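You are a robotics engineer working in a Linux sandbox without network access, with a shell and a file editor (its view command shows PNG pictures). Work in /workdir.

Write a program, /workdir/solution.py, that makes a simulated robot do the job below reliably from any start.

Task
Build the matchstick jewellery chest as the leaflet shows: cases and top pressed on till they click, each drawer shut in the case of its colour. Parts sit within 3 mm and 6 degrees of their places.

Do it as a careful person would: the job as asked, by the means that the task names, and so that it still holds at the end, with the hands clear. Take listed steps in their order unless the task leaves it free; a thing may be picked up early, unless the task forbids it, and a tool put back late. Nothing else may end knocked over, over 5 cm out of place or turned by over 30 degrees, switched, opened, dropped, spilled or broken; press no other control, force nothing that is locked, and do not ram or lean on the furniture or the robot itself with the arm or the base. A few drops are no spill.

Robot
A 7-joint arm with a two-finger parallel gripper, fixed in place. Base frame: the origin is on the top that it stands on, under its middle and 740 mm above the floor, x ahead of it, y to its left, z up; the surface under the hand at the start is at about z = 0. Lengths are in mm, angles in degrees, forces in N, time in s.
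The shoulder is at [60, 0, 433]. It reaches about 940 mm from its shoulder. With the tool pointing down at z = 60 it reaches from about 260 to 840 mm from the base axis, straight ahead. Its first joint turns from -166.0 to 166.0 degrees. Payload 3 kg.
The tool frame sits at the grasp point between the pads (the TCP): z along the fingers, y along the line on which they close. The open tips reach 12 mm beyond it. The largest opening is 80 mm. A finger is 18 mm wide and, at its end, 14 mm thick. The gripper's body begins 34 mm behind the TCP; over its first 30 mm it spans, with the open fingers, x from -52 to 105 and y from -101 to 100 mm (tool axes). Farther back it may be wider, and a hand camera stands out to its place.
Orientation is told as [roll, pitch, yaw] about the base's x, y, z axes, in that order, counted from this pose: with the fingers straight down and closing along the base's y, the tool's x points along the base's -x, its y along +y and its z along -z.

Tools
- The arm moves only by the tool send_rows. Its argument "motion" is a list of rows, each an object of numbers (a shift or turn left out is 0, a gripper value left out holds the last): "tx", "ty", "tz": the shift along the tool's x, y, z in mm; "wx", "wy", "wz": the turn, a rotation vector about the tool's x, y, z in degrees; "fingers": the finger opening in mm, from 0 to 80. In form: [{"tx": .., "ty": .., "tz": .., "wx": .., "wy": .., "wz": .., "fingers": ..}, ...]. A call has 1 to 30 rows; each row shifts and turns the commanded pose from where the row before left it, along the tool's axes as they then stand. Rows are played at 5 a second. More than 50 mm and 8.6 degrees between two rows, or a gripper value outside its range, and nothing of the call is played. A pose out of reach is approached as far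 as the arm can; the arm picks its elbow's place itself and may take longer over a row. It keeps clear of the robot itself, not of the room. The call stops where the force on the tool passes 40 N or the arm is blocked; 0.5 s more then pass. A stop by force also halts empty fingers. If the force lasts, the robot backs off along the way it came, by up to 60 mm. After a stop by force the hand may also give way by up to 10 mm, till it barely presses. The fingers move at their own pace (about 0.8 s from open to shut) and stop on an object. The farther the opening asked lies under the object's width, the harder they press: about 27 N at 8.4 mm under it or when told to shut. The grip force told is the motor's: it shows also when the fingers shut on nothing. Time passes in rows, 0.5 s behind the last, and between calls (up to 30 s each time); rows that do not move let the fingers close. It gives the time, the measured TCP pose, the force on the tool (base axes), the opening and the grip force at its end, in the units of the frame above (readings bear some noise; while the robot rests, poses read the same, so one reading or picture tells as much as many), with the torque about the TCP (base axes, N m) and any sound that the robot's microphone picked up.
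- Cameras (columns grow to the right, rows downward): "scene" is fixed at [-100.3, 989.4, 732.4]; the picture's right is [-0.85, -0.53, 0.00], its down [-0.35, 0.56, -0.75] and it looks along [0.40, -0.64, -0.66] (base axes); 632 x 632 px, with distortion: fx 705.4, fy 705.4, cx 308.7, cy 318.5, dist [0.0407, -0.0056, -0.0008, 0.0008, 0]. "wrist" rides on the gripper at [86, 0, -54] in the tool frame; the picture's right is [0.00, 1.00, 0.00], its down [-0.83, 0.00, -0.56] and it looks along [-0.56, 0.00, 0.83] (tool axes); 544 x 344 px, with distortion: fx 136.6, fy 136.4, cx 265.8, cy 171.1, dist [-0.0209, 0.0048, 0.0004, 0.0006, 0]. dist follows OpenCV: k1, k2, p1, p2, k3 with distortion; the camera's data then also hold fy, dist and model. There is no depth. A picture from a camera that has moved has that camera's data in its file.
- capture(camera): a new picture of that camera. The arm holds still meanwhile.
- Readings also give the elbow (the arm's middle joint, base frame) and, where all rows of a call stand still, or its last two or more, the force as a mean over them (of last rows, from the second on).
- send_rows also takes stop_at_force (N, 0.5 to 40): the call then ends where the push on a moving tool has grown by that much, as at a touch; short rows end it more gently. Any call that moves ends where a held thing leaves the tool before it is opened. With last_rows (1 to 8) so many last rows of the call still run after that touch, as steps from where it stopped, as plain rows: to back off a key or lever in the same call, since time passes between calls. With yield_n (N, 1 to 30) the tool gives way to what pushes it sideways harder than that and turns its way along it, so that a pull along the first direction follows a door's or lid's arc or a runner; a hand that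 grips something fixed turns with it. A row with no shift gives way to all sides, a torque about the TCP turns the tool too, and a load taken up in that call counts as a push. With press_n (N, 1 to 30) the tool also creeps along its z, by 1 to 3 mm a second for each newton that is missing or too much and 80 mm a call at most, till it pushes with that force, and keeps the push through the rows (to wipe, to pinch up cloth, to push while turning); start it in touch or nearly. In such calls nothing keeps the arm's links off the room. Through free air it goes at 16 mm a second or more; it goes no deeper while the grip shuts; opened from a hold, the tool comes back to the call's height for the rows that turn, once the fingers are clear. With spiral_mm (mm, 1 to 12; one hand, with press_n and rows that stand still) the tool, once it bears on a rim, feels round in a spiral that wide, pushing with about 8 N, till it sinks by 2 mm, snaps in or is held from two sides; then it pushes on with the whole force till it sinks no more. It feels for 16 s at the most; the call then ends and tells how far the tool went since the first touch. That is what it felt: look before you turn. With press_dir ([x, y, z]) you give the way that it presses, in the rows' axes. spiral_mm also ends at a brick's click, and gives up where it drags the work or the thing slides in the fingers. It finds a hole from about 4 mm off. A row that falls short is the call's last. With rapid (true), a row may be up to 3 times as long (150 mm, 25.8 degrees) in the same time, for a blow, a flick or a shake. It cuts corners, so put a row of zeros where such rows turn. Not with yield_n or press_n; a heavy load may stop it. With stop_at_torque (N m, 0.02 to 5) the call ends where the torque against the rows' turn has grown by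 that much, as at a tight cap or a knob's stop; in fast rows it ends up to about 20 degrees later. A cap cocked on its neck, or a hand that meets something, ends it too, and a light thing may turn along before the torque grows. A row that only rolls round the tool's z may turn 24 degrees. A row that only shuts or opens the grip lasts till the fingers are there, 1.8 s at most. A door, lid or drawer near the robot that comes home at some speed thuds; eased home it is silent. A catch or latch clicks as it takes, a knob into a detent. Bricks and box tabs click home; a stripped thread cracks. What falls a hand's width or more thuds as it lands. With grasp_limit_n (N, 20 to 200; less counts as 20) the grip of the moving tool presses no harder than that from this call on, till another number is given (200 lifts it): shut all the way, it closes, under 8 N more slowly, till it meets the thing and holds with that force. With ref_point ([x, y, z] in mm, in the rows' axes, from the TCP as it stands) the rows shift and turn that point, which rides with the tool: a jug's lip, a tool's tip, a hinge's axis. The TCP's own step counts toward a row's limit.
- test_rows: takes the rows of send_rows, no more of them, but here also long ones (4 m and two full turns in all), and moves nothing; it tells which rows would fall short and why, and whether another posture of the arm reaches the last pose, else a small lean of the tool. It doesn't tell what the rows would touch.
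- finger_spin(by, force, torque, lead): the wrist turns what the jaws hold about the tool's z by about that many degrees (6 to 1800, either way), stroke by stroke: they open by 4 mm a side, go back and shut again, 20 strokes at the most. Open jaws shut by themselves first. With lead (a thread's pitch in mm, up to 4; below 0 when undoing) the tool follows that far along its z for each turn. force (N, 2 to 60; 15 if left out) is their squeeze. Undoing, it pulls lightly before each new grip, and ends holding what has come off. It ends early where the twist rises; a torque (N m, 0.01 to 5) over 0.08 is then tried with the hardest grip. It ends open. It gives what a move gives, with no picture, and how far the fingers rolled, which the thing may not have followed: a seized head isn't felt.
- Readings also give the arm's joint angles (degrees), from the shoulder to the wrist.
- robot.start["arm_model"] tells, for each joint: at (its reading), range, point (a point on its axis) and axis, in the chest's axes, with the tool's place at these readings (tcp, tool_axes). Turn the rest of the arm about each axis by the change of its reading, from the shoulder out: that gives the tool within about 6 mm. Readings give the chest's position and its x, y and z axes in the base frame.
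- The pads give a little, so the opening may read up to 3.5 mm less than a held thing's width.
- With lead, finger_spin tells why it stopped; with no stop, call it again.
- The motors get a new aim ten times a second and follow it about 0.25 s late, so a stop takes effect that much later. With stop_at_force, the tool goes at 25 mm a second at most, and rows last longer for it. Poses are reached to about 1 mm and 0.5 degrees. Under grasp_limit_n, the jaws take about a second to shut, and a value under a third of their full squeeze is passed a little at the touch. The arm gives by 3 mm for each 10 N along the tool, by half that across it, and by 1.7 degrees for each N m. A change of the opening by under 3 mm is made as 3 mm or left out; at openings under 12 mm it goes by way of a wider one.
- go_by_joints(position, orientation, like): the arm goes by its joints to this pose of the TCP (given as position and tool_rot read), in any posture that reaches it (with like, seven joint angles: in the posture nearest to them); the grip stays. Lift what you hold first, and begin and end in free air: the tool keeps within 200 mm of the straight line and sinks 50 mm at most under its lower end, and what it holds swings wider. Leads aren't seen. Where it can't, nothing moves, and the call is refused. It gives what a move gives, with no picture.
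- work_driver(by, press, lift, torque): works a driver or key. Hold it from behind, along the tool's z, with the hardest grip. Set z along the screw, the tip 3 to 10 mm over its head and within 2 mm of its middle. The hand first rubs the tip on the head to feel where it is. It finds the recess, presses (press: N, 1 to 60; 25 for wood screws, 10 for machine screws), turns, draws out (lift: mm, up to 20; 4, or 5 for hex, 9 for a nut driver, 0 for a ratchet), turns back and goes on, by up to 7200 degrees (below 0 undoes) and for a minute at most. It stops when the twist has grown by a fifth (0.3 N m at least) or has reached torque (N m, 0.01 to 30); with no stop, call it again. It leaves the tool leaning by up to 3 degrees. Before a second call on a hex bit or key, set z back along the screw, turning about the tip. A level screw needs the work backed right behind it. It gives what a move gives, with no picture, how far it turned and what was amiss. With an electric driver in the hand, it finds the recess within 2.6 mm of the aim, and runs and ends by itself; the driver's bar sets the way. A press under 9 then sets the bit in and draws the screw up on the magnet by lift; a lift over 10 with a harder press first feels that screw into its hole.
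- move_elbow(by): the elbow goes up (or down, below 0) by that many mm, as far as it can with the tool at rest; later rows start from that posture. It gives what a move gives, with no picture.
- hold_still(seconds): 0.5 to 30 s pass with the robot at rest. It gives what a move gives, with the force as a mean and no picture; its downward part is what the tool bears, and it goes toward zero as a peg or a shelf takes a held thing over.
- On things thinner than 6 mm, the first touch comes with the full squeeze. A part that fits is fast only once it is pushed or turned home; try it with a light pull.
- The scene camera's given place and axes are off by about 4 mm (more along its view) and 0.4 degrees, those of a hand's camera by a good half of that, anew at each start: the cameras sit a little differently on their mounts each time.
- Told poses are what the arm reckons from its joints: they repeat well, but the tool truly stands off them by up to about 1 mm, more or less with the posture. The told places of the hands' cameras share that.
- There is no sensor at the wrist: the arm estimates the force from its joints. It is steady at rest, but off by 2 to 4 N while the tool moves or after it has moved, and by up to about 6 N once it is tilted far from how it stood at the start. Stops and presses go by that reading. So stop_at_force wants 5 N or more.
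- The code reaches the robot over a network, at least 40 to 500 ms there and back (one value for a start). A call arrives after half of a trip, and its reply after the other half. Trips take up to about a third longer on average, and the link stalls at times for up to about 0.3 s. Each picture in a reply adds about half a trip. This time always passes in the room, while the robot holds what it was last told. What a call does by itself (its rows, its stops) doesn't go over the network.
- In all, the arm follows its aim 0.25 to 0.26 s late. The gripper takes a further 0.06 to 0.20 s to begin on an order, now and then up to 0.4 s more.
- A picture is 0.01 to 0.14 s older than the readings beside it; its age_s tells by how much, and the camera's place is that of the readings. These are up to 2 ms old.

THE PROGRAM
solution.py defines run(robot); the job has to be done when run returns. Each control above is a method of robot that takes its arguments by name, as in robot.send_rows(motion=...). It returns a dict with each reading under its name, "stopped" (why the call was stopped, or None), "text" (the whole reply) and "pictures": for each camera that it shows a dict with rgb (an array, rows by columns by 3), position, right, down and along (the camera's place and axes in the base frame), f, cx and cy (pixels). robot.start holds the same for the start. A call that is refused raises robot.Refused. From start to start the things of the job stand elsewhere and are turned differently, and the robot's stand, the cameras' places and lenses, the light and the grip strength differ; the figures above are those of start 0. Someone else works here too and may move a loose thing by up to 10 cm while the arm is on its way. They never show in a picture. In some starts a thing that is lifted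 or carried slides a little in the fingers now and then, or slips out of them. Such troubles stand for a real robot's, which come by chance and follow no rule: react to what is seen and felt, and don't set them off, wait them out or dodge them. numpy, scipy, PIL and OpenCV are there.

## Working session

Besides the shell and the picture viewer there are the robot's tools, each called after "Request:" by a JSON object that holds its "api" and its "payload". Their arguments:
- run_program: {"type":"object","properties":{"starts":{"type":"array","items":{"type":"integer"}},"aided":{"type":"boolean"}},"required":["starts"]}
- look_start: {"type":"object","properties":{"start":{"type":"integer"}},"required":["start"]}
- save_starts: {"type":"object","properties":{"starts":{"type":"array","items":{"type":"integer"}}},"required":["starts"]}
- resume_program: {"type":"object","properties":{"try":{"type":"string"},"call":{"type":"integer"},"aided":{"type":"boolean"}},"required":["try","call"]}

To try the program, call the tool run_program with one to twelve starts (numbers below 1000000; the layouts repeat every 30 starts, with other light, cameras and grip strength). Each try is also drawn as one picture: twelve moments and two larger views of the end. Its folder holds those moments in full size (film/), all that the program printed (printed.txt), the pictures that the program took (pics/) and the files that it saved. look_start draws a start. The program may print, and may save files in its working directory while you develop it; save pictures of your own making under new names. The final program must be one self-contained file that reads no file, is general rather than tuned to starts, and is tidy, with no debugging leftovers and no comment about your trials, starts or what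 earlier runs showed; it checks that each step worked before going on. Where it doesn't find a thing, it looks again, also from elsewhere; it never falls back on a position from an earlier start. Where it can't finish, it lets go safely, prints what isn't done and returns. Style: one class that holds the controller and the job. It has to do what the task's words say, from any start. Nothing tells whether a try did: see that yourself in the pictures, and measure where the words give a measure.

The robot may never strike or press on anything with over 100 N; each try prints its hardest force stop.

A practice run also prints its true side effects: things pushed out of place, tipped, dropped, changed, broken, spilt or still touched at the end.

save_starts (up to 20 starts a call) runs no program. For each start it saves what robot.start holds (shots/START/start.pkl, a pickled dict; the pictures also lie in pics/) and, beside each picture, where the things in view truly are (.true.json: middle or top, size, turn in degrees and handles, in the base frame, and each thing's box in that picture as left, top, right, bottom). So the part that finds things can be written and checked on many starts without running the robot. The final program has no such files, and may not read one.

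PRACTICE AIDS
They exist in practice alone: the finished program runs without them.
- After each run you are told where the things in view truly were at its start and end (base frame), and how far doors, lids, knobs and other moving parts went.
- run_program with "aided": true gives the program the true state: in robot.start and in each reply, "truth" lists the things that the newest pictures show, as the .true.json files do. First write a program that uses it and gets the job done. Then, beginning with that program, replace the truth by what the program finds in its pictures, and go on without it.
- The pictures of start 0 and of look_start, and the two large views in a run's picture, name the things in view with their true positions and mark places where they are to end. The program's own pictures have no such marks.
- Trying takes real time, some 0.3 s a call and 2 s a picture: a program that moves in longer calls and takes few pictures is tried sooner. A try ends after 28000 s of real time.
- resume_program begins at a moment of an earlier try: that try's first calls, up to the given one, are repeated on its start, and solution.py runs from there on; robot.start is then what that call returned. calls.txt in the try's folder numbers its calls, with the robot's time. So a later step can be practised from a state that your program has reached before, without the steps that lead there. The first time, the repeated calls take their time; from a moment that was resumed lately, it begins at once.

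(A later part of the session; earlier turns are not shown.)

View /workdir/tmp/leaf.png

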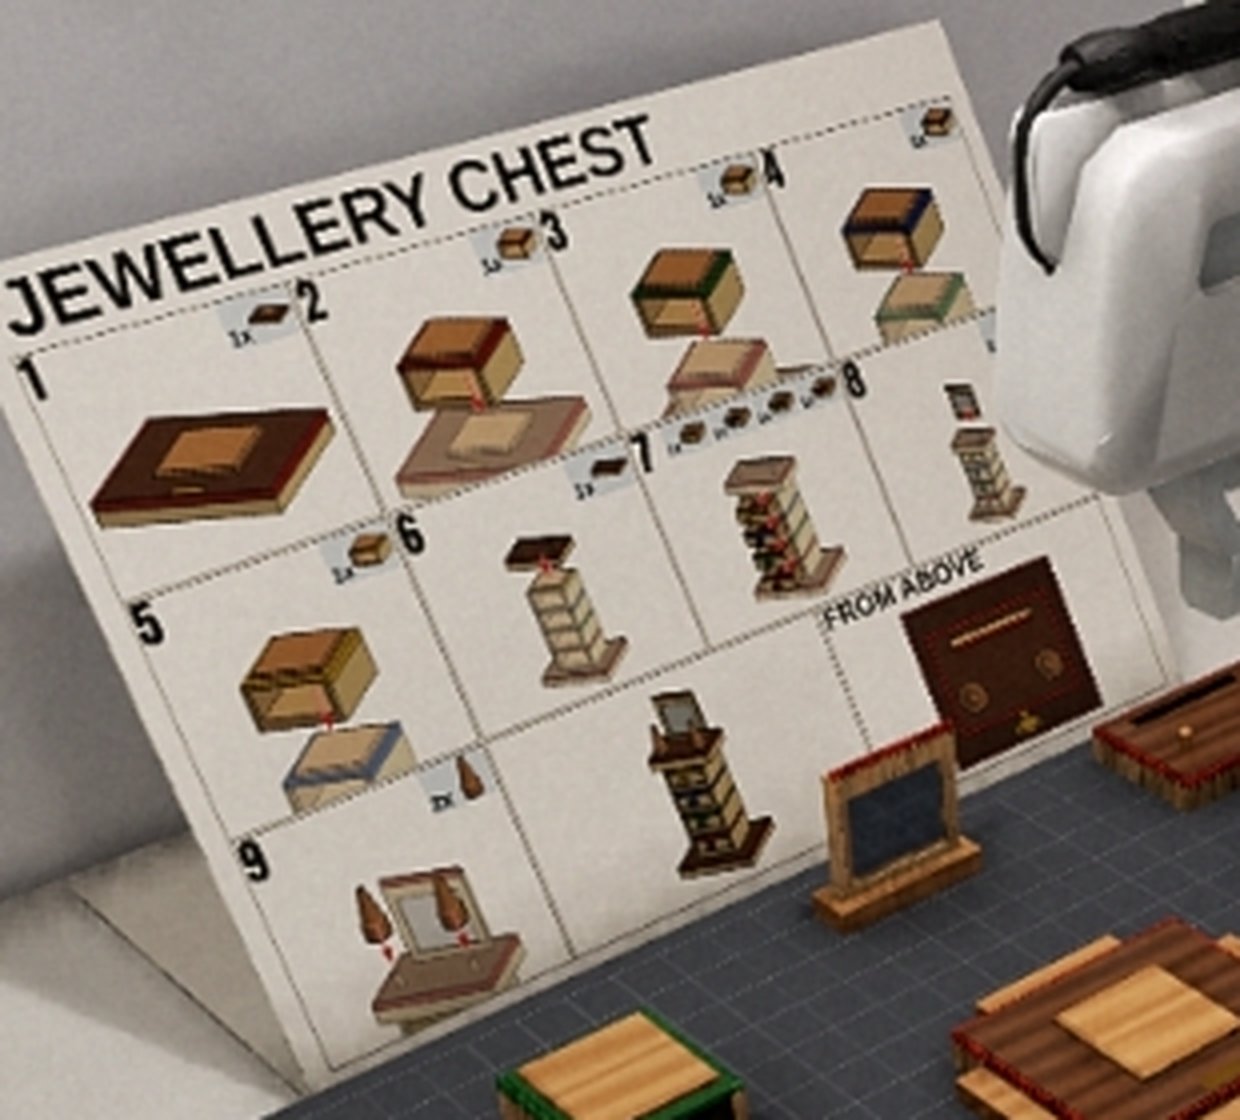

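```bash
cd /workdir; python3 -c "
import json,pickle,numpy as np
for s in range(17,30):
    d=json.load(open(f'shots/{s}/pics/000_scene.true.json'))['things']
    w=json.load(open(f'shots/{s}/pics/000_wrist.true.json'))['things']
    st=pickle.load(open(f'shots/{s}/start.pkl','rb'))
    al={(t['name'],tuple(t['centre'])):t for t in d+w}
    f=[t for t in al.values() if t['name']=='chest foot']
    if not f:
        print(s,[(t['name'],t['centre'],t['yaw']) for t in al.values()]); continue
    f=f[0]
    a=np.radians(f['yaw']+90); R=np.array([[np.cos(a),np.sin(a)],[-np.sin(a),np.cos(a)]])
    out=[]
    for k in sorted(al):
        t=al[k]; p=R@(np.array(t['centre'][:2])-f['centre'][:2])
        out.append('%s:%d,%d,%d'%(''.join(x[0] for x in t['name'].split()),round(p[0]),round(p[1]),t['yaw']-f['yaw']))
    print(s,f['centre'],f['yaw'],np.round(st['position']),' '.join(out))
from PIL import Image
im=Image.new('RGB',(6*316,5*316))
for s in range(30):
    im.paste(Image.open(f'shots/{s}/pics/000_scene.png').resize((316,316),Image.LANCZOS),((s%6)*316,(s//6)*316))
im.save('tmp/all.png')
im=Image.new('RGB',(4*544,4*344))
for s in range(16):
    im.paste(Image.open(f'shots/{s}/pics/000_wrist.png'),((s%4)*544,(s//4)*344))
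im.save('tmp/allw.png')
"
```

```text
17 [('red little drawer', [328.0, 180.0, 36.0], -90.0), ('green little drawer', [228.0, 280.0, 36.0], -90.0), ('blue little drawer', [228.0, 180.0, 36.0], -90.0), ('yellow little drawer', [328.0, 280.0, 36.0], -90.0), ('little mirror', [429.0, 425.0, 60.0], -90.0), ('ring cone', [425.0, 175.0, 45.0], -90.0), ('ring cone', [425.0, 120.0, 45.0], -90.0), ('red drawer case', [237.0, 705.0, 44.0], -90.0), ('green drawer case', [367.0, 585.0, 44.0], -90.0), ('blue drawer case', [237.0, 585.0, 44.0], -90.0), ('yellow drawer case', [367.0, 705.0, 44.0], -90.0), ('chest top', [425.0, 265.0, 40.0], -90.0), ('jewellery chest leaflet', [591.0, 317.0, 133.0], -87.0)]
18 [287.0, 475.0, 36.0] -90.0 [103. 469. 369.] bdc:-50,160,0 bld:-59,-245,0 cf:0,0,0 ct:138,-160,0 dwb:30,0,0 gdc:80,160,0 gld:-59,-145,0 lm:142,0,0 rdc:-50,280,0 rld:41,-245,0 rc:138,-305,0 rc:138,-250,0 ydc:80,280,0 yld:41,-145,0
19 [287.0, 425.0, 36.0] -90.0 [509. 233. 305.] bdc:-50,160,0 bld:-59,-245,0 cf:0,0,0 ct:138,-160,0 dwb:30,0,0 gdc:80,160,0 gld:-59,-145,0 jcl:310,-27,1 lm:142,0,0 rdc:-50,280,0 rld:41,-245,0 rc:138,-305,0 rc:138,-250,0 ydc:80,280,0 yld:41,-145,0
20 [('red little drawer', [328.0, 180.0, 36.0], -90.0), ('green little drawer', [228.0, 280.0, 36.0], -90.0), ('blue little drawer', [228.0, 180.0, 36.0], -90.0), ('yellow little drawer', [328.0, 280.0, 36.0], -90.0), ('little mirror', [429.0, 425.0, 60.0], -90.0), ('ring cone', [425.0, 175.0, 45.0], -90.0), ('ring cone', [425.0, 120.0, 45.0], -90.0), ('red drawer case', [237.0, 705.0, 44.0], -90.0), ('green drawer case', [367.0, 585.0, 44.0], -90.0), ('blue drawer case', [237.0, 585.0, 44.0], -90.0), ('yellow drawer case', [367.0, 705.0, 44.0], -90.0), ('chest top', [425.0, 265.0, 40.0], -90.0), ('jewellery chest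 leaflet', [598.0, 425.0, 133.0], -90.0)]
21 [('red little drawer', [278.0, 180.0, 36.0], -90.0), ('green little drawer', [178.0, 280.0, 36.0], -90.0), ('blue little drawer', [178.0, 180.0, 36.0], -90.0), ('yellow little drawer', [278.0, 280.0, 36.0], -90.0), ('little mirror', [379.0, 425.0, 60.0], -90.0), ('ring cone', [375.0, 175.0, 45.0], -90.0), ('ring cone', [375.0, 120.0, 45.0], -90.0), ('red drawer case', [187.0, 705.0, 44.0], -90.0), ('green drawer case', [317.0, 585.0, 44.0], -90.0), ('blue drawer case', [187.0, 585.0, 44.0], -90.0), ('yellow drawer case', [317.0, 705.0, 44.0], -90.0), ('chest top', [375.0, 265.0, 40.0], -90.0), ('jewellery chest leaflet', [542.0, 401.0, 133.0], -89.0)]
22 [('red little drawer', [278.0, 180.0, 36.0], -90.0), ('green little drawer', [178.0, 280.0, 36.0], -90.0), ('blue little drawer', [178.0, 180.0, 36.0], -90.0), ('yellow little drawer', [278.0, 280.0, 36.0], -90.0), ('little mirror', [379.0, 425.0, 60.0], -90.0), ('ring cone', [375.0, 175.0, 45.0], -90.0), ('ring cone', [375.0, 120.0, 45.0], -90.0), ('red drawer case', [187.0, 705.0, 44.0], -90.0), ('green drawer case', [317.0, 585.0, 44.0], -90.0), ('blue drawer case', [187.0, 585.0, 44.0], -90.0), ('yellow drawer case', [317.0, 705.0, 44.0], -90.0), ('chest top', [375.0, 265.0, 40.0], -90.0), ('jewellery chest leaflet', [549.0, 364.0, 133.0], -91.0)]
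23 [237.0, 425.0, 36.0] -90.0 [-29. 409. 328.] bdc:-50,160,0 bld:-59,-245,0 cf:0,0,0 ct:138,-160,0 dwb:30,0,0 gdc:80,160,0 gld:-59,-145,0 lm:142,0,0 rdc:-50,280,0 rld:41,-245,0 rc:138,-305,0 rc:138,-250,0 ydc:80,280,0 yld:41,-145,0
24 [287.0, 425.0, 36.0] -90.0 [406. 266. 366.] bdc:-50,160,0 bld:-59,-245,0 cf:0,0,0 ct:138,-160,0 dwb:30,0,0 gdc:80,160,0 gld:-59,-145,0 jcl:304,12,-1 lm:142,0,0 rdc:-50,280,0 rld:41,-245,0 rc:138,-305,0 rc:138,-250,0 ydc:80,280,0 yld:41,-145,0
25 [('red little drawer', [328.0, 180.0, 36.0], -90.0), ('green little drawer', [228.0, 280.0, 36.0], -90.0), ('blue little drawer', [228.0, 180.0, 36.0], -90.0), ('yellow little drawer', [328.0, 280.0, 36.0], -90.0), ('little mirror', [429.0, 425.0, 60.0], -90.0), ('ring cone', [425.0, 175.0, 45.0], -90.0), ('ring cone', [425.0, 120.0, 45.0], -90.0), ('red drawer case', [237.0, 705.0, 44.0], -90.0), ('green drawer case', [367.0, 585.0, 44.0], -90.0), ('blue drawer case', [237.0, 585.0, 44.0], -90.0), ('yellow drawer case', [367.0, 705.0, 44.0], -90.0), ('chest top', [425.0, 265.0, 40.0], -90.0), ('jewellery chest leaflet', [590.0, 395.0, 133.0], -90.0)]
26 [475.0, -187.0, 36.0] 180.0 [ 424. -360.  316.] bdc:-50,160,0 bld:-59,-245,0 cf:0,0,0 ct:138,-160,0 dwb:30,0,0 gdc:80,160,0 gld:-59,-145,0 jcl:304,2,-1 lm:142,0,0 rdc:-50,280,0 rld:41,-245,0 rc:138,-305,0 rc:138,-250,0 ydc:80,280,0 yld:41,-145,0
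27 [237.0, 425.0, 36.0] -90.0 [495. 262. 293.] bdc:-50,160,0 bld:-59,-245,0 cf:0,0,0 ct:138,-160,0 dwb:30,0,0 gdc:80,160,0 gld:-59,-145,0 jcl:308,-16,-1 lm:142,0,0 rdc:-50,280,0 rld:41,-245,0 rc:138,-305,0 rc:138,-250,0 ydc:80,280,0 yld:41,-145,0
28 [287.0, 475.0, 36.0] -90.0 [ 76. 441. 366.] bdc:-50,160,0 bld:-59,-245,0 cf:0,0,0 ct:138,-160,0 dwb:30,0,0 gdc:80,160,0 gld:-59,-145,0 lm:142,0,0 rdc:-50,280,0 rld:41,-245,0 rc:138,-305,0 rc:138,-250,0 ydc:80,280,0 yld:41,-145,0
29 [237.0, 425.0, 36.0] -90.0 [ 13. 407. 279.] bdc:-50,160,0 bld:-59,-245,0 cf:0,0,0 ct:138,-160,0 dwb:30,0,0 gdc:80,160,0 gld:-59,-145,0 lm:142,0,0 rdc:-50,280,0 rld:41,-245,0 rc:138,-305,0 rc:138,-250,0 ydc:80,280,0 yld:41,-145,0
```

View /workdir/tmp/all.png

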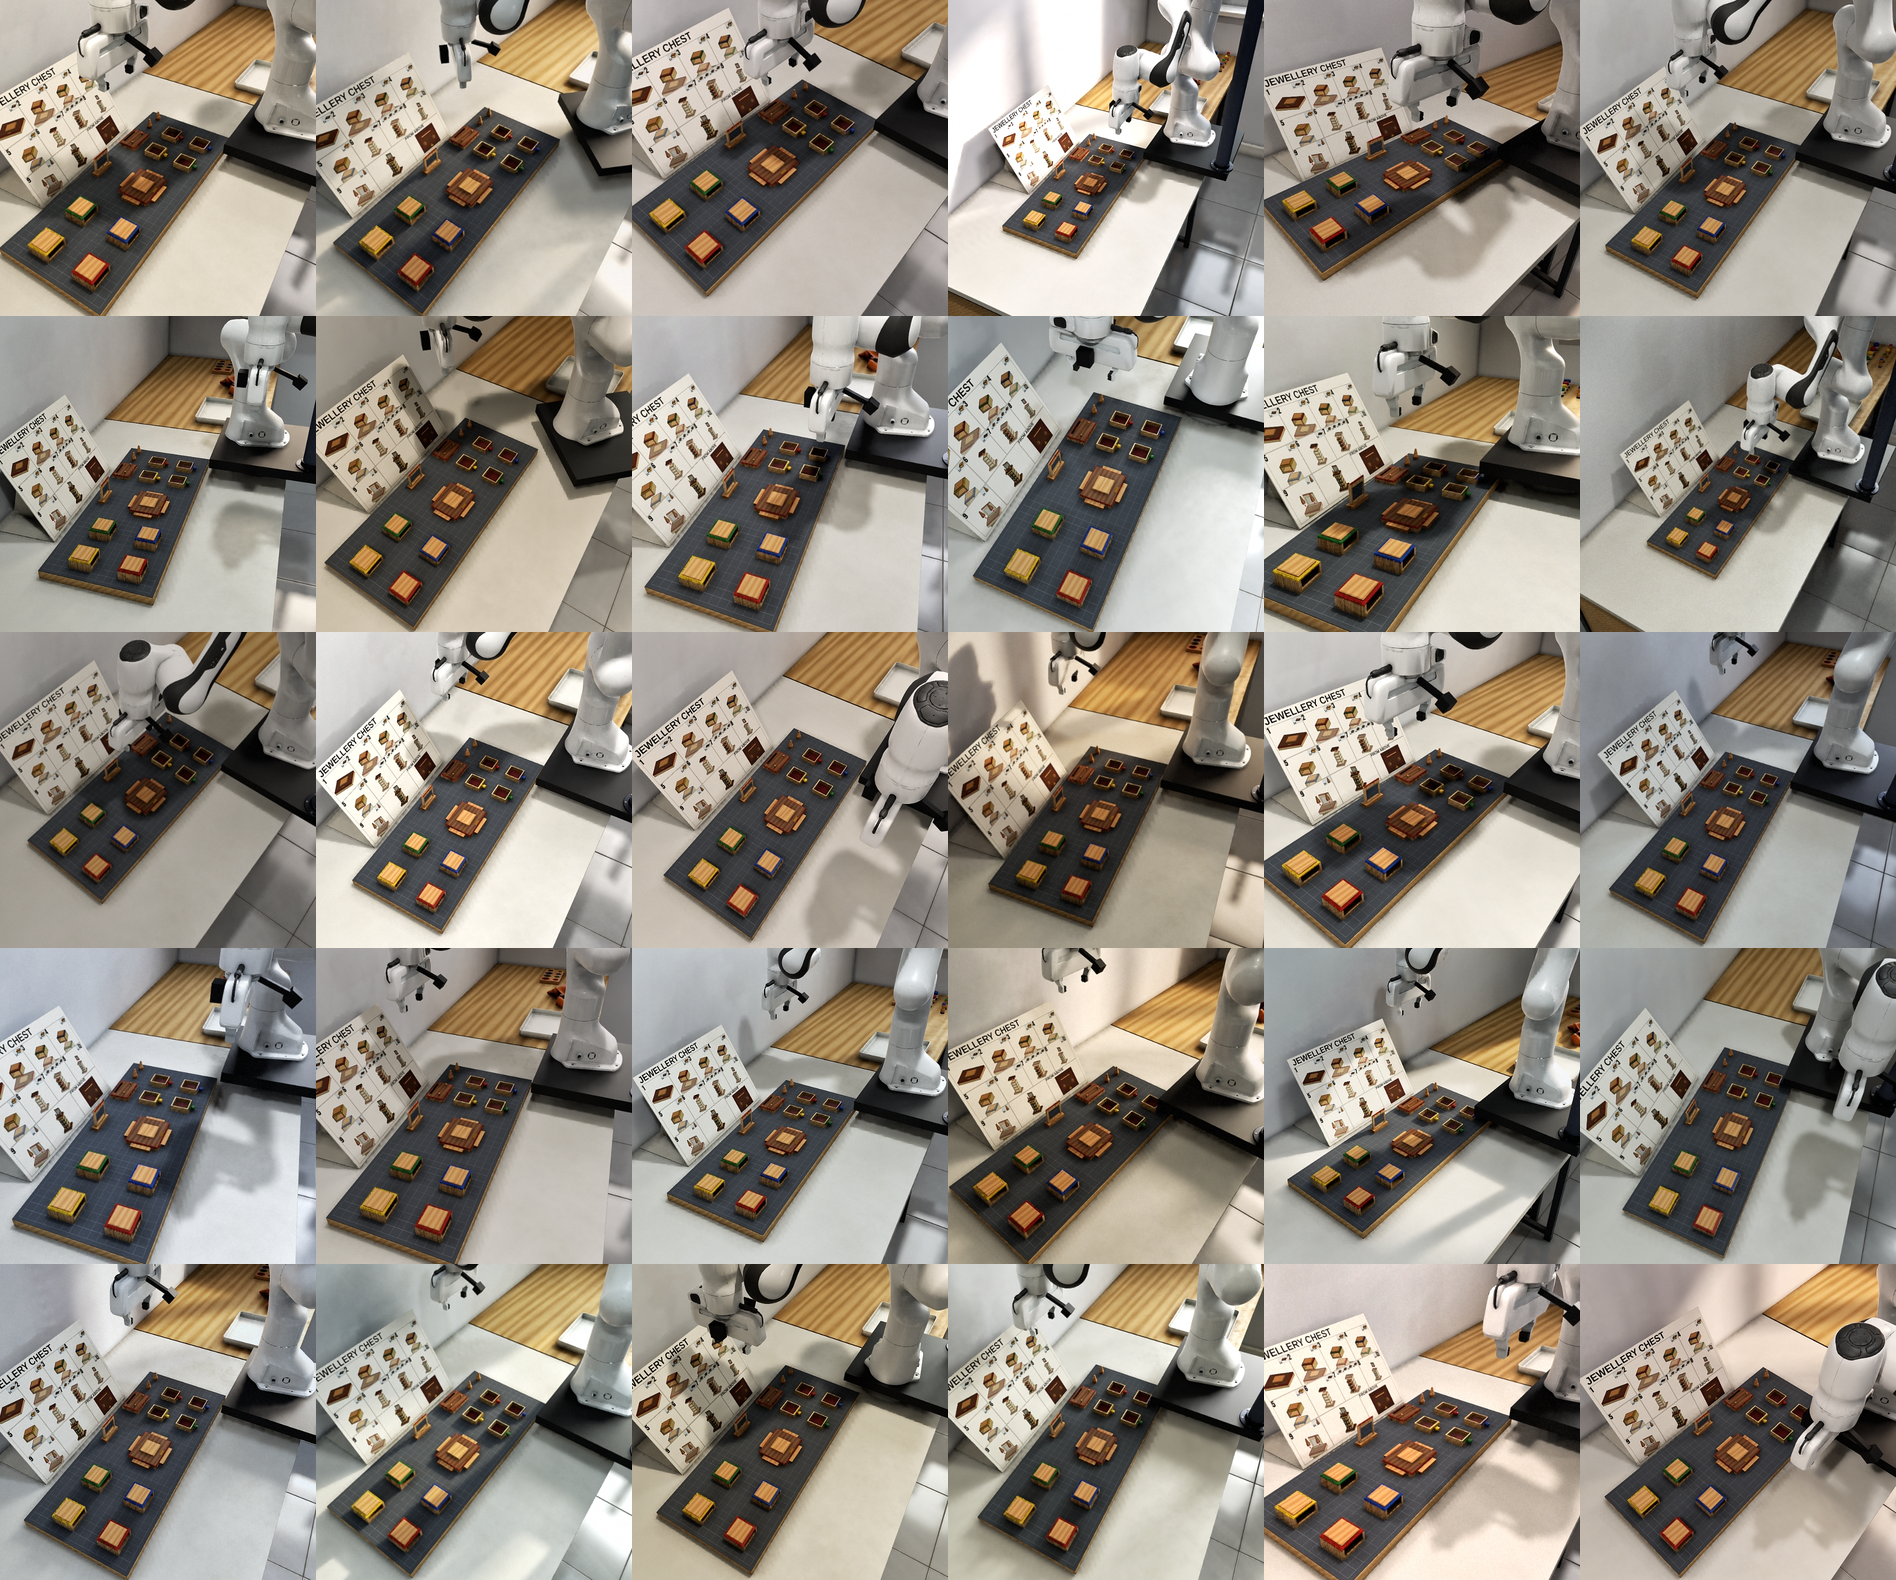

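View /workdir/tmp/allw.png

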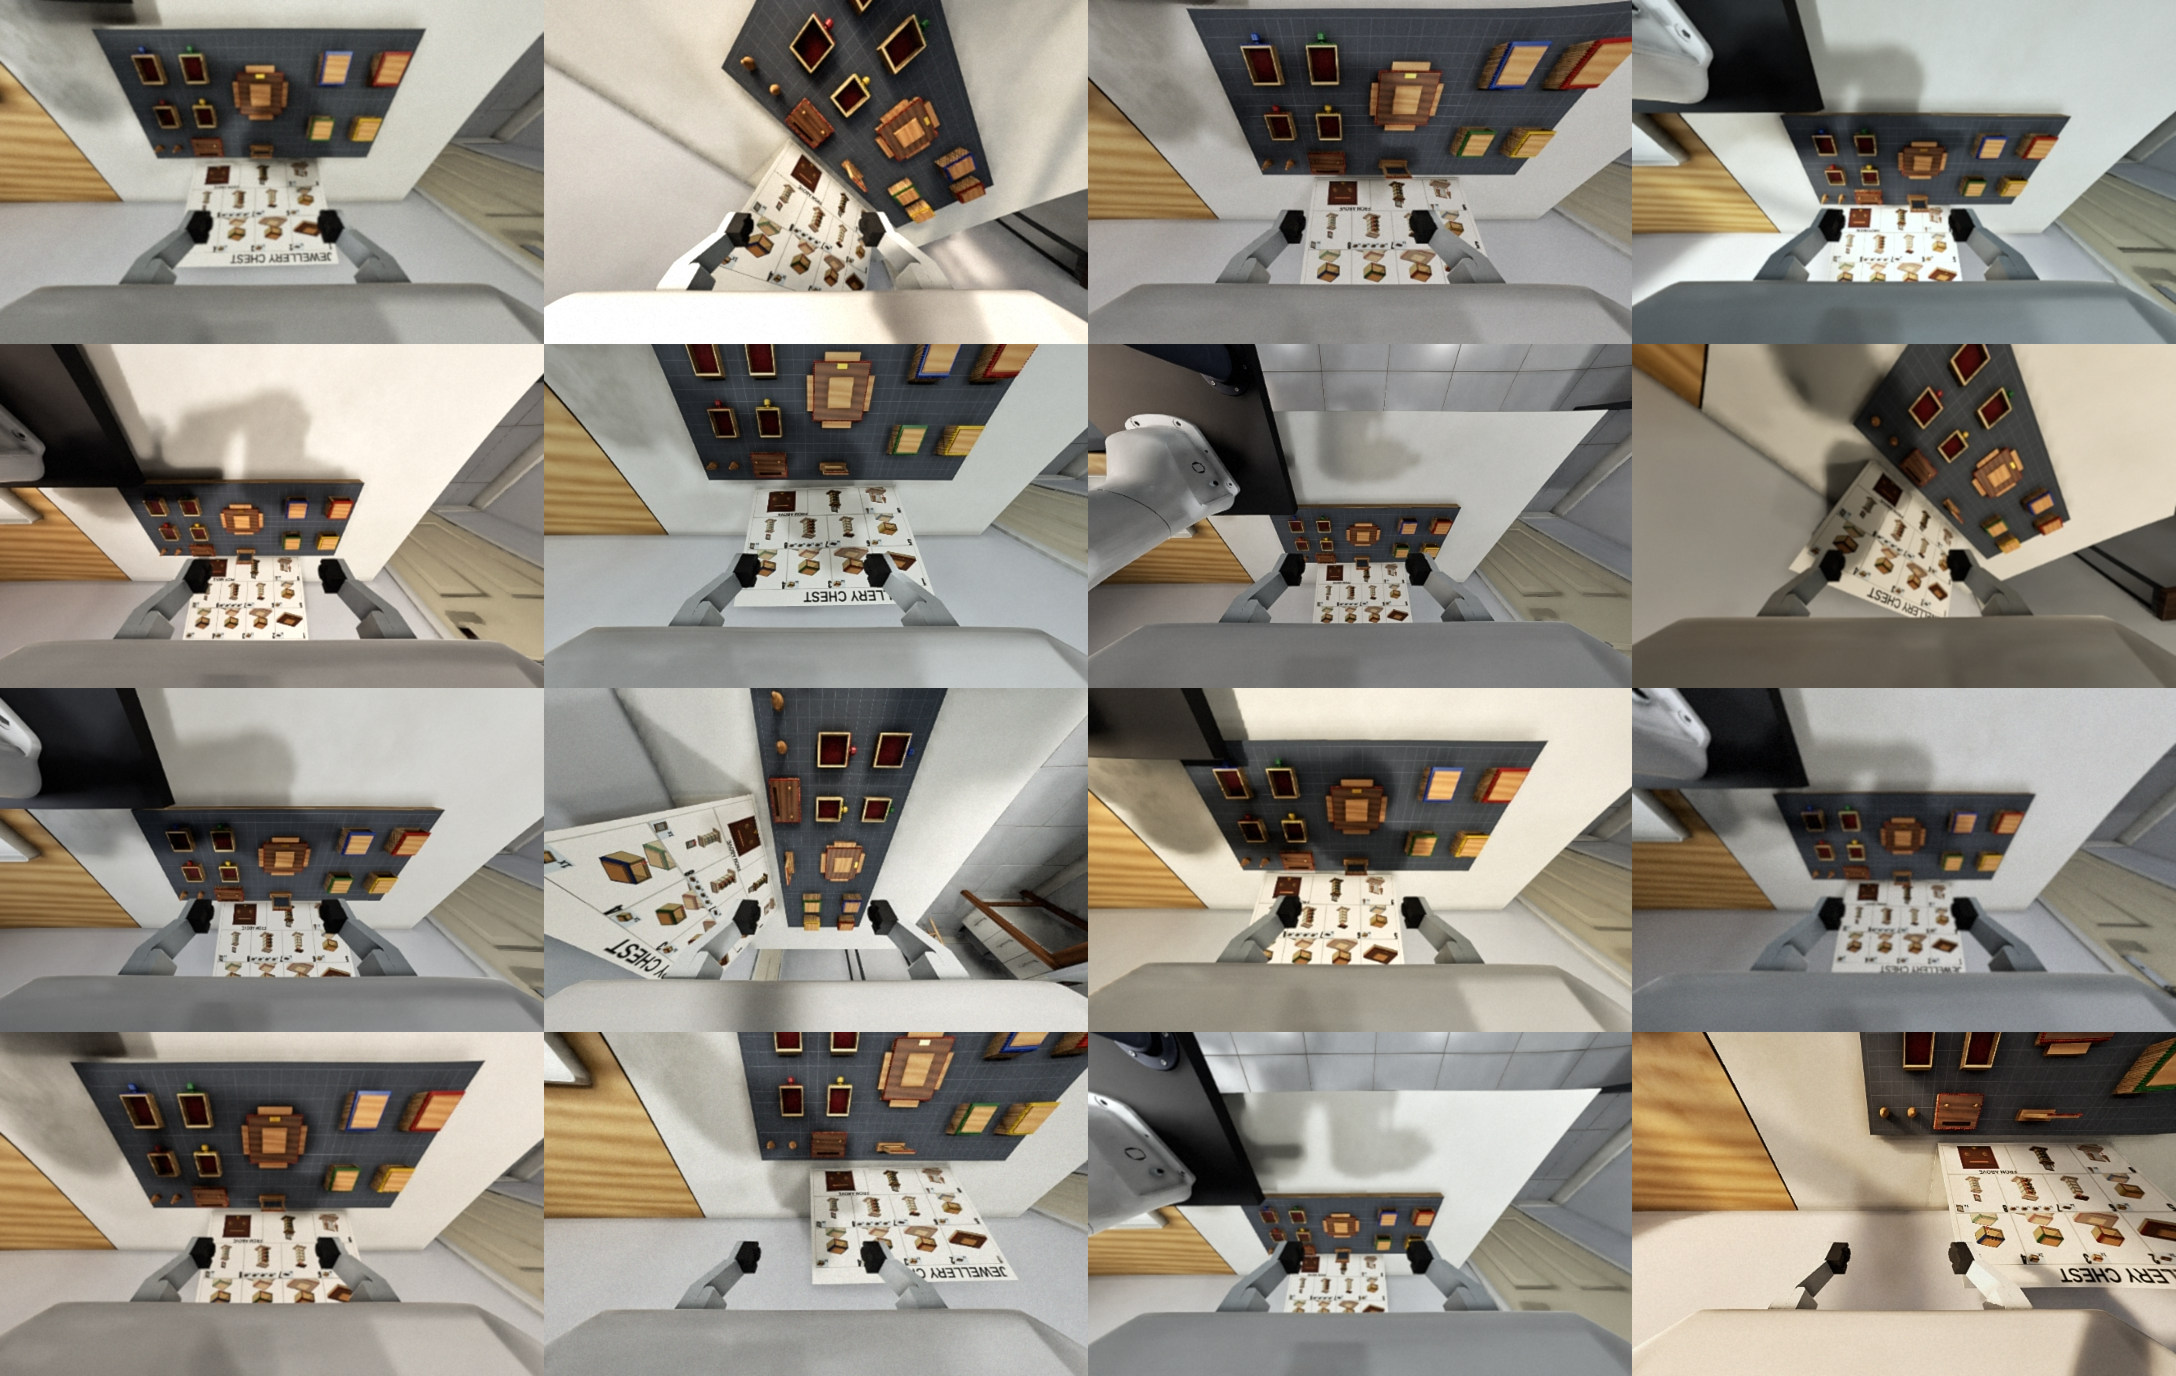

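Request:
{"api": "look_start", "payload": {"start": 9}}

```text
time_s: 0.0
position: [337.4, -272.1, 287.4]
tool_rot: [0.0, 0.0, 0.0]
ft_force: [0.0, 0.0, 0.0]
torque: [0.0, 0.0, 0.0]
opening: 80.0
gripper_force: 0.0
joint angles: [-44.6, -12.8, 0.1, 157.3, 0.1, 35.4, -44.5]
elbow: [67.9, -7.0, 759.0]
chest position: [0.1, -0.1, 433.0]
chest axes: [[1.0, 0.0, 0.0], [0.0, 1.0, 0.0], [0.0, 0.0, 1.0]]
pictures: runs/003_start9/pics/000_scene.png, runs/003_start9/pics/000_wrist.png
```

View /workdir/runs/003_start9/pics/000_scene.png

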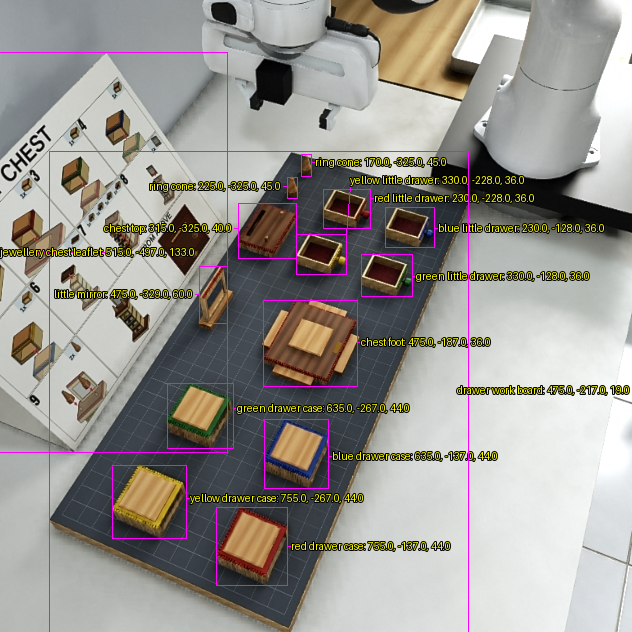

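```bash
cd /workdir; python3 -c "
import json,pickle,numpy as np
for s in range(30):
    st=pickle.load(open(f'shots/{s}/start.pkl','rb'))
    p=st['pictures']['scene']; w=st['pictures']['wrist']
    print(s,p['position'],p['f'],p['cx'],p['cy'],p['dist'],'|',w['f'],w['cx'],w['cy'],w['dist'], np.round(w['position']-st['position'],1), w['along'])
"
python3 -c "
from PIL import Image
a=Image.open('shots/4/pics/000_scene.png').crop((180,220,470,400)).resize((1740,1080),Image.LANCZOS); a.save('tmp/a.png')
a=Image.open('shots/10/pics/000_scene.png').crop((0,380,320,632)).resize((1600,1260),Image.LANCZOS); a.save('tmp/b.png')
"
```

```text
0 [-100.3  989.4  732.4] 705.4 308.7 318.5 [ 0.0407 -0.0056 -0.0008  0.0008  0.    ] | 136.6 265.8 171.1 [-0.0209  0.0048  0.0004  0.0006  0.    ] [-86.8  -0.4  54.9] [ 5.638e-01  1.000e-04 -8.259e-01]
1 [597.8 784.  805.8] 687.7 308.7 318.5 [ 0.0407 -0.0056 -0.0008  0.0008  0.    ] | 136.6 265.8 171.1 [-0.0209  0.0048  0.0004  0.0006  0.    ] [-86.8  -0.5  55. ] [ 0.5621  0.0009 -0.8271]
2 [-152.8  920.1  812.7] 748.7 308.7 318.5 [ 0.0407 -0.0056 -0.0008  0.0008  0.    ] | 136.6 265.8 171.1 [-0.0209  0.0048  0.0004  0.0006  0.    ] [-86.7  -1.   54.9] [ 0.5636 -0.0009 -0.8261]
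3 [-328.  1608.1 1113.5] 852.9 308.7 318.5 [ 0.0407 -0.0056 -0.0008  0.0008  0.    ] | 136.6 265.8 171.1 [-0.0209  0.0048  0.0004  0.0006  0.    ] [-85.1  -1.6  55.2] [ 5.617e-01  7.000e-04 -8.273e-01]
4 [-296.3  935.1  614.4] 703.7 308.7 318.5 [ 0.0407 -0.0056 -0.0008  0.0008  0.    ] | 136.6 265.8 171.1 [-0.0209  0.0048  0.0004  0.0006  0.    ] [-84.7   0.   54.8] [ 5.635e-01  6.000e-04 -8.261e-01]
5 [-206.  1245.6  946.6] 852.9 308.7 318.5 [ 0.0407 -0.0056 -0.0008  0.0008  0.    ] | 136.6 265.8 171.1 [-0.0209  0.0048  0.0004  0.0006  0.    ] [-85.6   1.1  54.9] [ 0.5609 -0.0032 -0.8278]
6 [ -48.7 1425.9  789.1] 852.9 308.7 318.5 [ 0.0407 -0.0056 -0.0008  0.0008  0.    ] | 136.6 265.8 171.1 [-0.0209  0.0048  0.0004  0.0006  0.    ] [-84.7  -0.7  55.1] [ 0.5598  0.0022 -0.8286]
7 [576.4 723.7 863.1] 660.7 308.7 318.5 [ 0.0407 -0.0056 -0.0008  0.0008  0.    ] | 136.6 265.8 171.1 [-0.0209  0.0048  0.0004  0.0006  0.    ] [-84.3  -0.6  54.9] [ 5.618e-01  1.000e-04 -8.273e-01]
8 [  30.9 1076.1  704.9] 696.2 308.7 318.5 [ 0.0407 -0.0056 -0.0008  0.0008  0.    ] | 136.6 265.8 171.1 [-0.0209  0.0048  0.0004  0.0006  0.    ] [-85.9  -1.4  54.9] [ 5.612e-01  1.000e-04 -8.276e-01]
9 [995.3  35.9 847.6] 739.5 308.7 318.5 [ 0.0407 -0.0056 -0.0008  0.0008  0.    ] | 136.6 265.8 171.1 [-0.0209  0.0048  0.0004  0.0006  0.    ] [-86.9  -0.2  55.1] [ 5.628e-01 -1.000e-04 -8.265e-01]
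10 [-134.3 1138.4  512.9] 822.8 308.7 318.5 [ 0.0407 -0.0056 -0.0008  0.0008  0.    ] | 136.6 265.8 171.1 [-0.0209  0.0048  0.0004  0.0006  0.    ] [-85.2   1.1  55. ] [ 0.5624  0.0009 -0.8269]
11 [-311.9 1448.9 1294.8] 852.9 308.7 318.5 [ 0.0407 -0.0056 -0.0008  0.0008  0.    ] | 136.6 265.8 171.1 [-0.0209  0.0048  0.0004  0.0006  0.    ] [-86.9  -0.9  54.5] [ 0.565   0.0032 -0.8251]
12 [-198.5  995.3 1162.8] 852.9 308.7 318.5 [ 0.0407 -0.0056 -0.0008  0.0008  0.    ] | 136.6 265.8 171.1 [-0.0209  0.0048  0.0004  0.0006  0.    ] [-84.9  -1.3  54.9] [ 0.5624 -0.001  -0.8268]
13 [-118.5 1107.2 1120.6] 852.9 308.7 318.5 [ 0.0407 -0.0056 -0.0008  0.0008  0.    ] | 136.6 265.8 171.1 [-0.0209  0.0048  0.0004  0.0006  0.    ] [-84.9  -0.7  54.5] [ 5.639e-01  2.000e-04 -8.258e-01]
14 [ 11.2 850.9 901.1] 647.9 308.7 318.5 [ 0.0407 -0.0056 -0.0008  0.0008  0.    ] | 136.6 265.8 171.1 [-0.0209  0.0048  0.0004  0.0006  0.    ] [-85.2   0.9  54.9] [ 0.5627  0.0011 -0.8267]
15 [ -70.4 1241.2  957. ] 852.9 308.7 318.5 [ 0.0407 -0.0056 -0.0008  0.0008  0.    ] | 136.6 265.8 171.1 [-0.0209  0.0048  0.0004  0.0006  0.    ] [-86.7   0.1  55. ] [ 0.5617  0.0013 -0.8273]
16 [-188.9  988.6  663.8] 756.4 308.7 318.5 [ 0.0407 -0.0056 -0.0008  0.0008  0.    ] | 136.6 265.8 171.1 [-0.0209  0.0048  0.0004  0.0006  0.    ] [-85.2   0.8  55. ] [ 5.622e-01  4.000e-04 -8.269e-01]
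17 [-32.1 985.5 816.7] 625.7 308.7 318.5 [ 0.0407 -0.0056 -0.0008  0.0008  0.    ] | 136.6 265.8 171.1 [-0.0209  0.0048  0.0004  0.0006  0.    ] [-85.2  -1.5  55. ] [ 0.5626 -0.0009 -0.8267]
18 [  35.3 1145.5  674.8] 707.0 308.7 318.5 [ 0.0407 -0.0056 -0.0008  0.0008  0.    ] | 136.6 265.8 171.1 [-0.0209  0.0048  0.0004  0.0006  0.    ] [-84.2  -1.2  55. ] [ 5.631e-01  1.000e-04 -8.265e-01]
19 [  10.9 1076.6  681.4] 700.3 308.7 318.5 [ 0.0407 -0.0056 -0.0008  0.0008  0.    ] | 136.6 265.8 171.1 [-0.0209  0.0048  0.0004  0.0006  0.    ] [-83.9   0.4  55.1] [ 5.625e-01  3.000e-04 -8.268e-01]
20 [-206.7 1342.6  852.8] 852.9 308.7 318.5 [ 0.0407 -0.0056 -0.0008  0.0008  0.    ] | 136.6 265.8 171.1 [-0.0209  0.0048  0.0004  0.0006  0.    ] [-85.   -1.1  55.3] [ 5.604e-01 -4.000e-04 -8.282e-01]
21 [-207.7  905.9  763.2] 682.5 308.7 318.5 [ 0.0407 -0.0056 -0.0008  0.0008  0.    ] | 136.6 265.8 171.1 [-0.0209  0.0048  0.0004  0.0006  0.    ] [-86.6   0.9  54.7] [ 0.563   0.0019 -0.8264]
22 [-430.  1221.4  877.6] 852.9 308.7 318.5 [ 0.0407 -0.0056 -0.0008  0.0008  0.    ] | 136.6 265.8 171.1 [-0.0209  0.0048  0.0004  0.0006  0.    ] [-87.2   0.   54.7] [ 5.617e-01 -2.000e-04 -8.274e-01]
23 [ 27.8 902.7 881.8] 630.7 308.7 318.5 [ 0.0407 -0.0056 -0.0008  0.0008  0.    ] | 136.6 265.8 171.1 [-0.0209  0.0048  0.0004  0.0006  0.    ] [-85.8  -1.4  55. ] [ 0.5636 -0.0012 -0.826 ]
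24 [ -7.6 975.8 797.6] 667.3 308.7 318.5 [ 0.0407 -0.0056 -0.0008  0.0008  0.    ] | 136.6 265.8 171.1 [-0.0209  0.0048  0.0004  0.0006  0.    ] [-84.1   0.2  55. ] [ 5.617e-01  6.000e-04 -8.274e-01]
25 [-98.  884.6 859.6] 683.0 308.7 318.5 [ 0.0407 -0.0056 -0.0008  0.0008  0.    ] | 136.6 265.8 171.1 [-0.0209  0.0048  0.0004  0.0006  0.    ] [-86.3  -1.5  54.7] [ 0.5616  0.0014 -0.8274]
26 [965.8 118.9 844.8] 658.2 308.7 318.5 [ 0.0407 -0.0056 -0.0008  0.0008  0.    ] | 136.6 265.8 171.1 [-0.0209  0.0048  0.0004  0.0006  0.    ] [-85.2  -1.   54.8] [ 0.5615  0.0011 -0.8275]
27 [-27.6 904.1 843.9] 632.8 308.7 318.5 [ 0.0407 -0.0056 -0.0008  0.0008  0.    ] | 136.6 265.8 171.1 [-0.0209  0.0048  0.0004  0.0006  0.    ] [-86.3   1.   55.2] [ 0.5646  0.0012 -0.8254]
28 [-171.1 1086.1  615.6] 770.7 308.7 318.5 [ 0.0407 -0.0056 -0.0008  0.0008  0.    ] | 136.6 265.8 171.1 [-0.0209  0.0048  0.0004  0.0006  0.    ] [-85.    0.8  54.7] [ 5.630e-01  6.000e-04 -8.264e-01]
29 [-124.8  832.1  885.2] 690.4 308.7 318.5 [ 0.0407 -0.0056 -0.0008  0.0008  0.    ] | 136.6 265.8 171.1 [-0.0209  0.0048  0.0004  0.0006  0.    ] [-85.8  -1.2  55. ] [ 0.5615 -0.0012 -0.8275]
```

View /workdir/tmp/a.png

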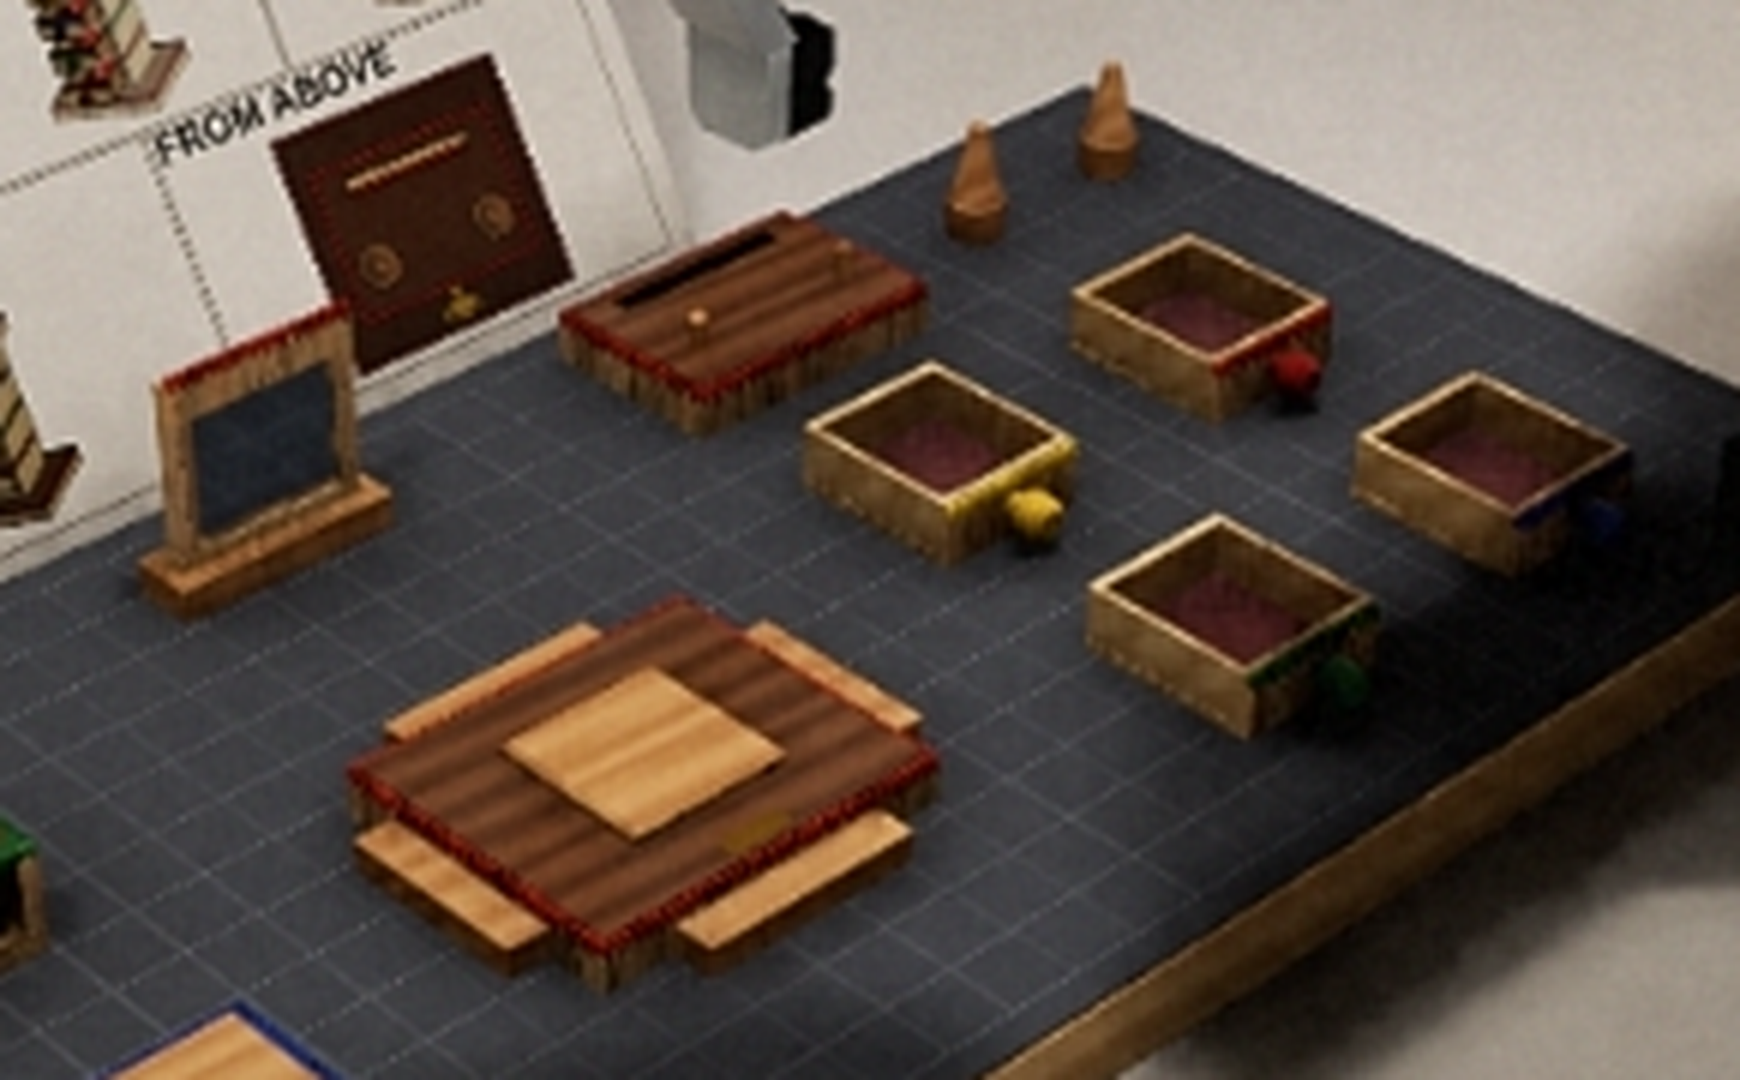

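```bash
mkdir -p /workdir/dev; cd /workdir; cat > dev/base.py <<'EOF'
import numpy as np, pickle, time
from scipy.spatial.transform import Rotation as Rot
DOWN = np.diag([-1.0, 1.0, -1.0])
def rot(yaw=0, pitch=0, roll=0):
    return Rot.from_euler('xyz', [roll, pitch, yaw], degrees=True).as_matrix() @ DOWN
class Base:
    def __init__(self, robot):
        self.robot = robot; self.n = 0
        self.take(robot.start)
        self.cp, self.cR = self.p.copy(), self.R.copy()
    def take(self, r):
        self.r = r
        if 'position' in r:
            self.p = np.array(r['position'], float)
            self.R = Rot.from_euler('xyz', r['tool_rot'], degrees=True).as_matrix() @ DOWN
        return r
    def rows(self, p0, R0, p, R, step=40, turn=8, fingers=None):
        w = Rot.from_matrix(R0.T @ R).as_rotvec()
        n = int(max(1, np.ceil(np.linalg.norm(p - p0) / step), np.ceil(np.degrees(np.linalg.norm(w)) / turn)))
        out = []; Rk = R0
        for k in range(n):
            d = Rk.T @ (p - p0) / n
            row = dict(zip(('tx','ty','tz','wx','wy','wz'), map(float, [*d, *np.degrees(w / n)])))
            if fingers is not None: row['fingers'] = fingers
            out.append(row); Rk = Rk @ Rot.from_rotvec(w / n).as_matrix()
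        return out
    def move(self, p, R=None, fingers=None, step=40, log=True, **kw):
        p = np.array(p, float); R = self.R if R is None else R
        rows = self.rows(self.p, self.R, p, R, step=step, fingers=fingers)
        for i in range(0, len(rows), 30):
            r = self.take(self.robot.send_rows(motion=rows[i:i+30], **kw))
            if r['stopped']: break
        if log: print('move', np.round(p,1), 'err', np.round(self.p - p, 2), np.round(np.degrees(Rot.from_matrix(self.R @ R.T).as_rotvec()),2), 'F', r['ft_force'], 'op', r['opening'], 'q', r['joint angles'], 't', r['time_s'], r['stopped'] or '')
        return r
    def snap(self, cam='wrist', tag=''):
        r = self.take(self.robot.capture(camera=cam))
        pickle.dump(dict(r, tag=tag), open('snap_%03d_%s_%s.pkl' % (self.n, cam, tag), 'wb')); self.n += 1
        return r
EOF
cat > dev/e1.py <<'EOF'
def run(robot):
    b = Base(robot)
    print([k for k in dir(robot) if not k.startswith('_')])
    r = b.move([287, 425, 200], rot())
    print(r['text']); print(r.keys(), list(r['pictures']))
    r = b.snap(tag='over'); print(r['text']); print(r.keys())
    for k in range(3):
        r = b.take(robot.send_rows(motion=[{'tx':0}])); print(r['position'], r['tool_rot'], r['time_s'])
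    b.move([287, 425, 110], rot()); b.snap(tag='foot')
    b.move([320, 425, 75], rot()); b.snap(tag='foot')
    b.move([287, 425, 140], rot())
    b.move([237, 585, 140], rot())
    b.move([237, 585, 90], rot()); b.snap(tag='case')
    b.move([190, 585, 70], rot()); b.snap(tag='case')
    b.move([160, 585, 75], rot(pitch=-30)); b.snap(tag='casefront'); b.snap('scene', tag='tilt')
    b.move([190, 585, 50], rot(pitch=-30)); b.snap(tag='casefront')
    b.move([200, 585, 150], rot())
    b.move([328, 280, 150], rot())
    b.move([328, 280, 70], rot()); b.snap(tag='drawer')
    b.move([425, 265, 90], rot()); b.snap(tag='top')
    b.move([445, 265, 70], rot()); b.snap(tag='top')
    b.move([425, 150, 90], rot()); b.snap(tag='cones')
    b.move([400, 150, 140], rot())
    b.move([400, 425, 140], rot())
    b.move([400, 425, 100], rot()); b.snap(tag='mirror')
    b.move([400, 425, 200], rot(pitch=-30)); b.snap(tag='leaflet')
    b.move([480, 425, 200], rot(pitch=-10)); b.snap(tag='leaflet')
    b.move([300, 300, 250], rot())
    b.move([220, 230, 200], rot()); b.snap(tag='plate')
    for p in ([228,180,36],[201,180,36],[178,180,36],[151,180,36]):
        for R,n in ((rot(),'0'),(rot(pitch=-25),'tilt'),(rot(yaw=90),'90'),(rot(yaw=-90),'-90'),(rot(yaw=179),'180')):
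            r = robot.test_rows(motion=b.rows(b.p,b.R,np.array(p,float),R))
            print(p,n,r['text'])
    print(r)
EOF
cat dev/base.py dev/e1.py > solution.py
```

```text
(no output)
```

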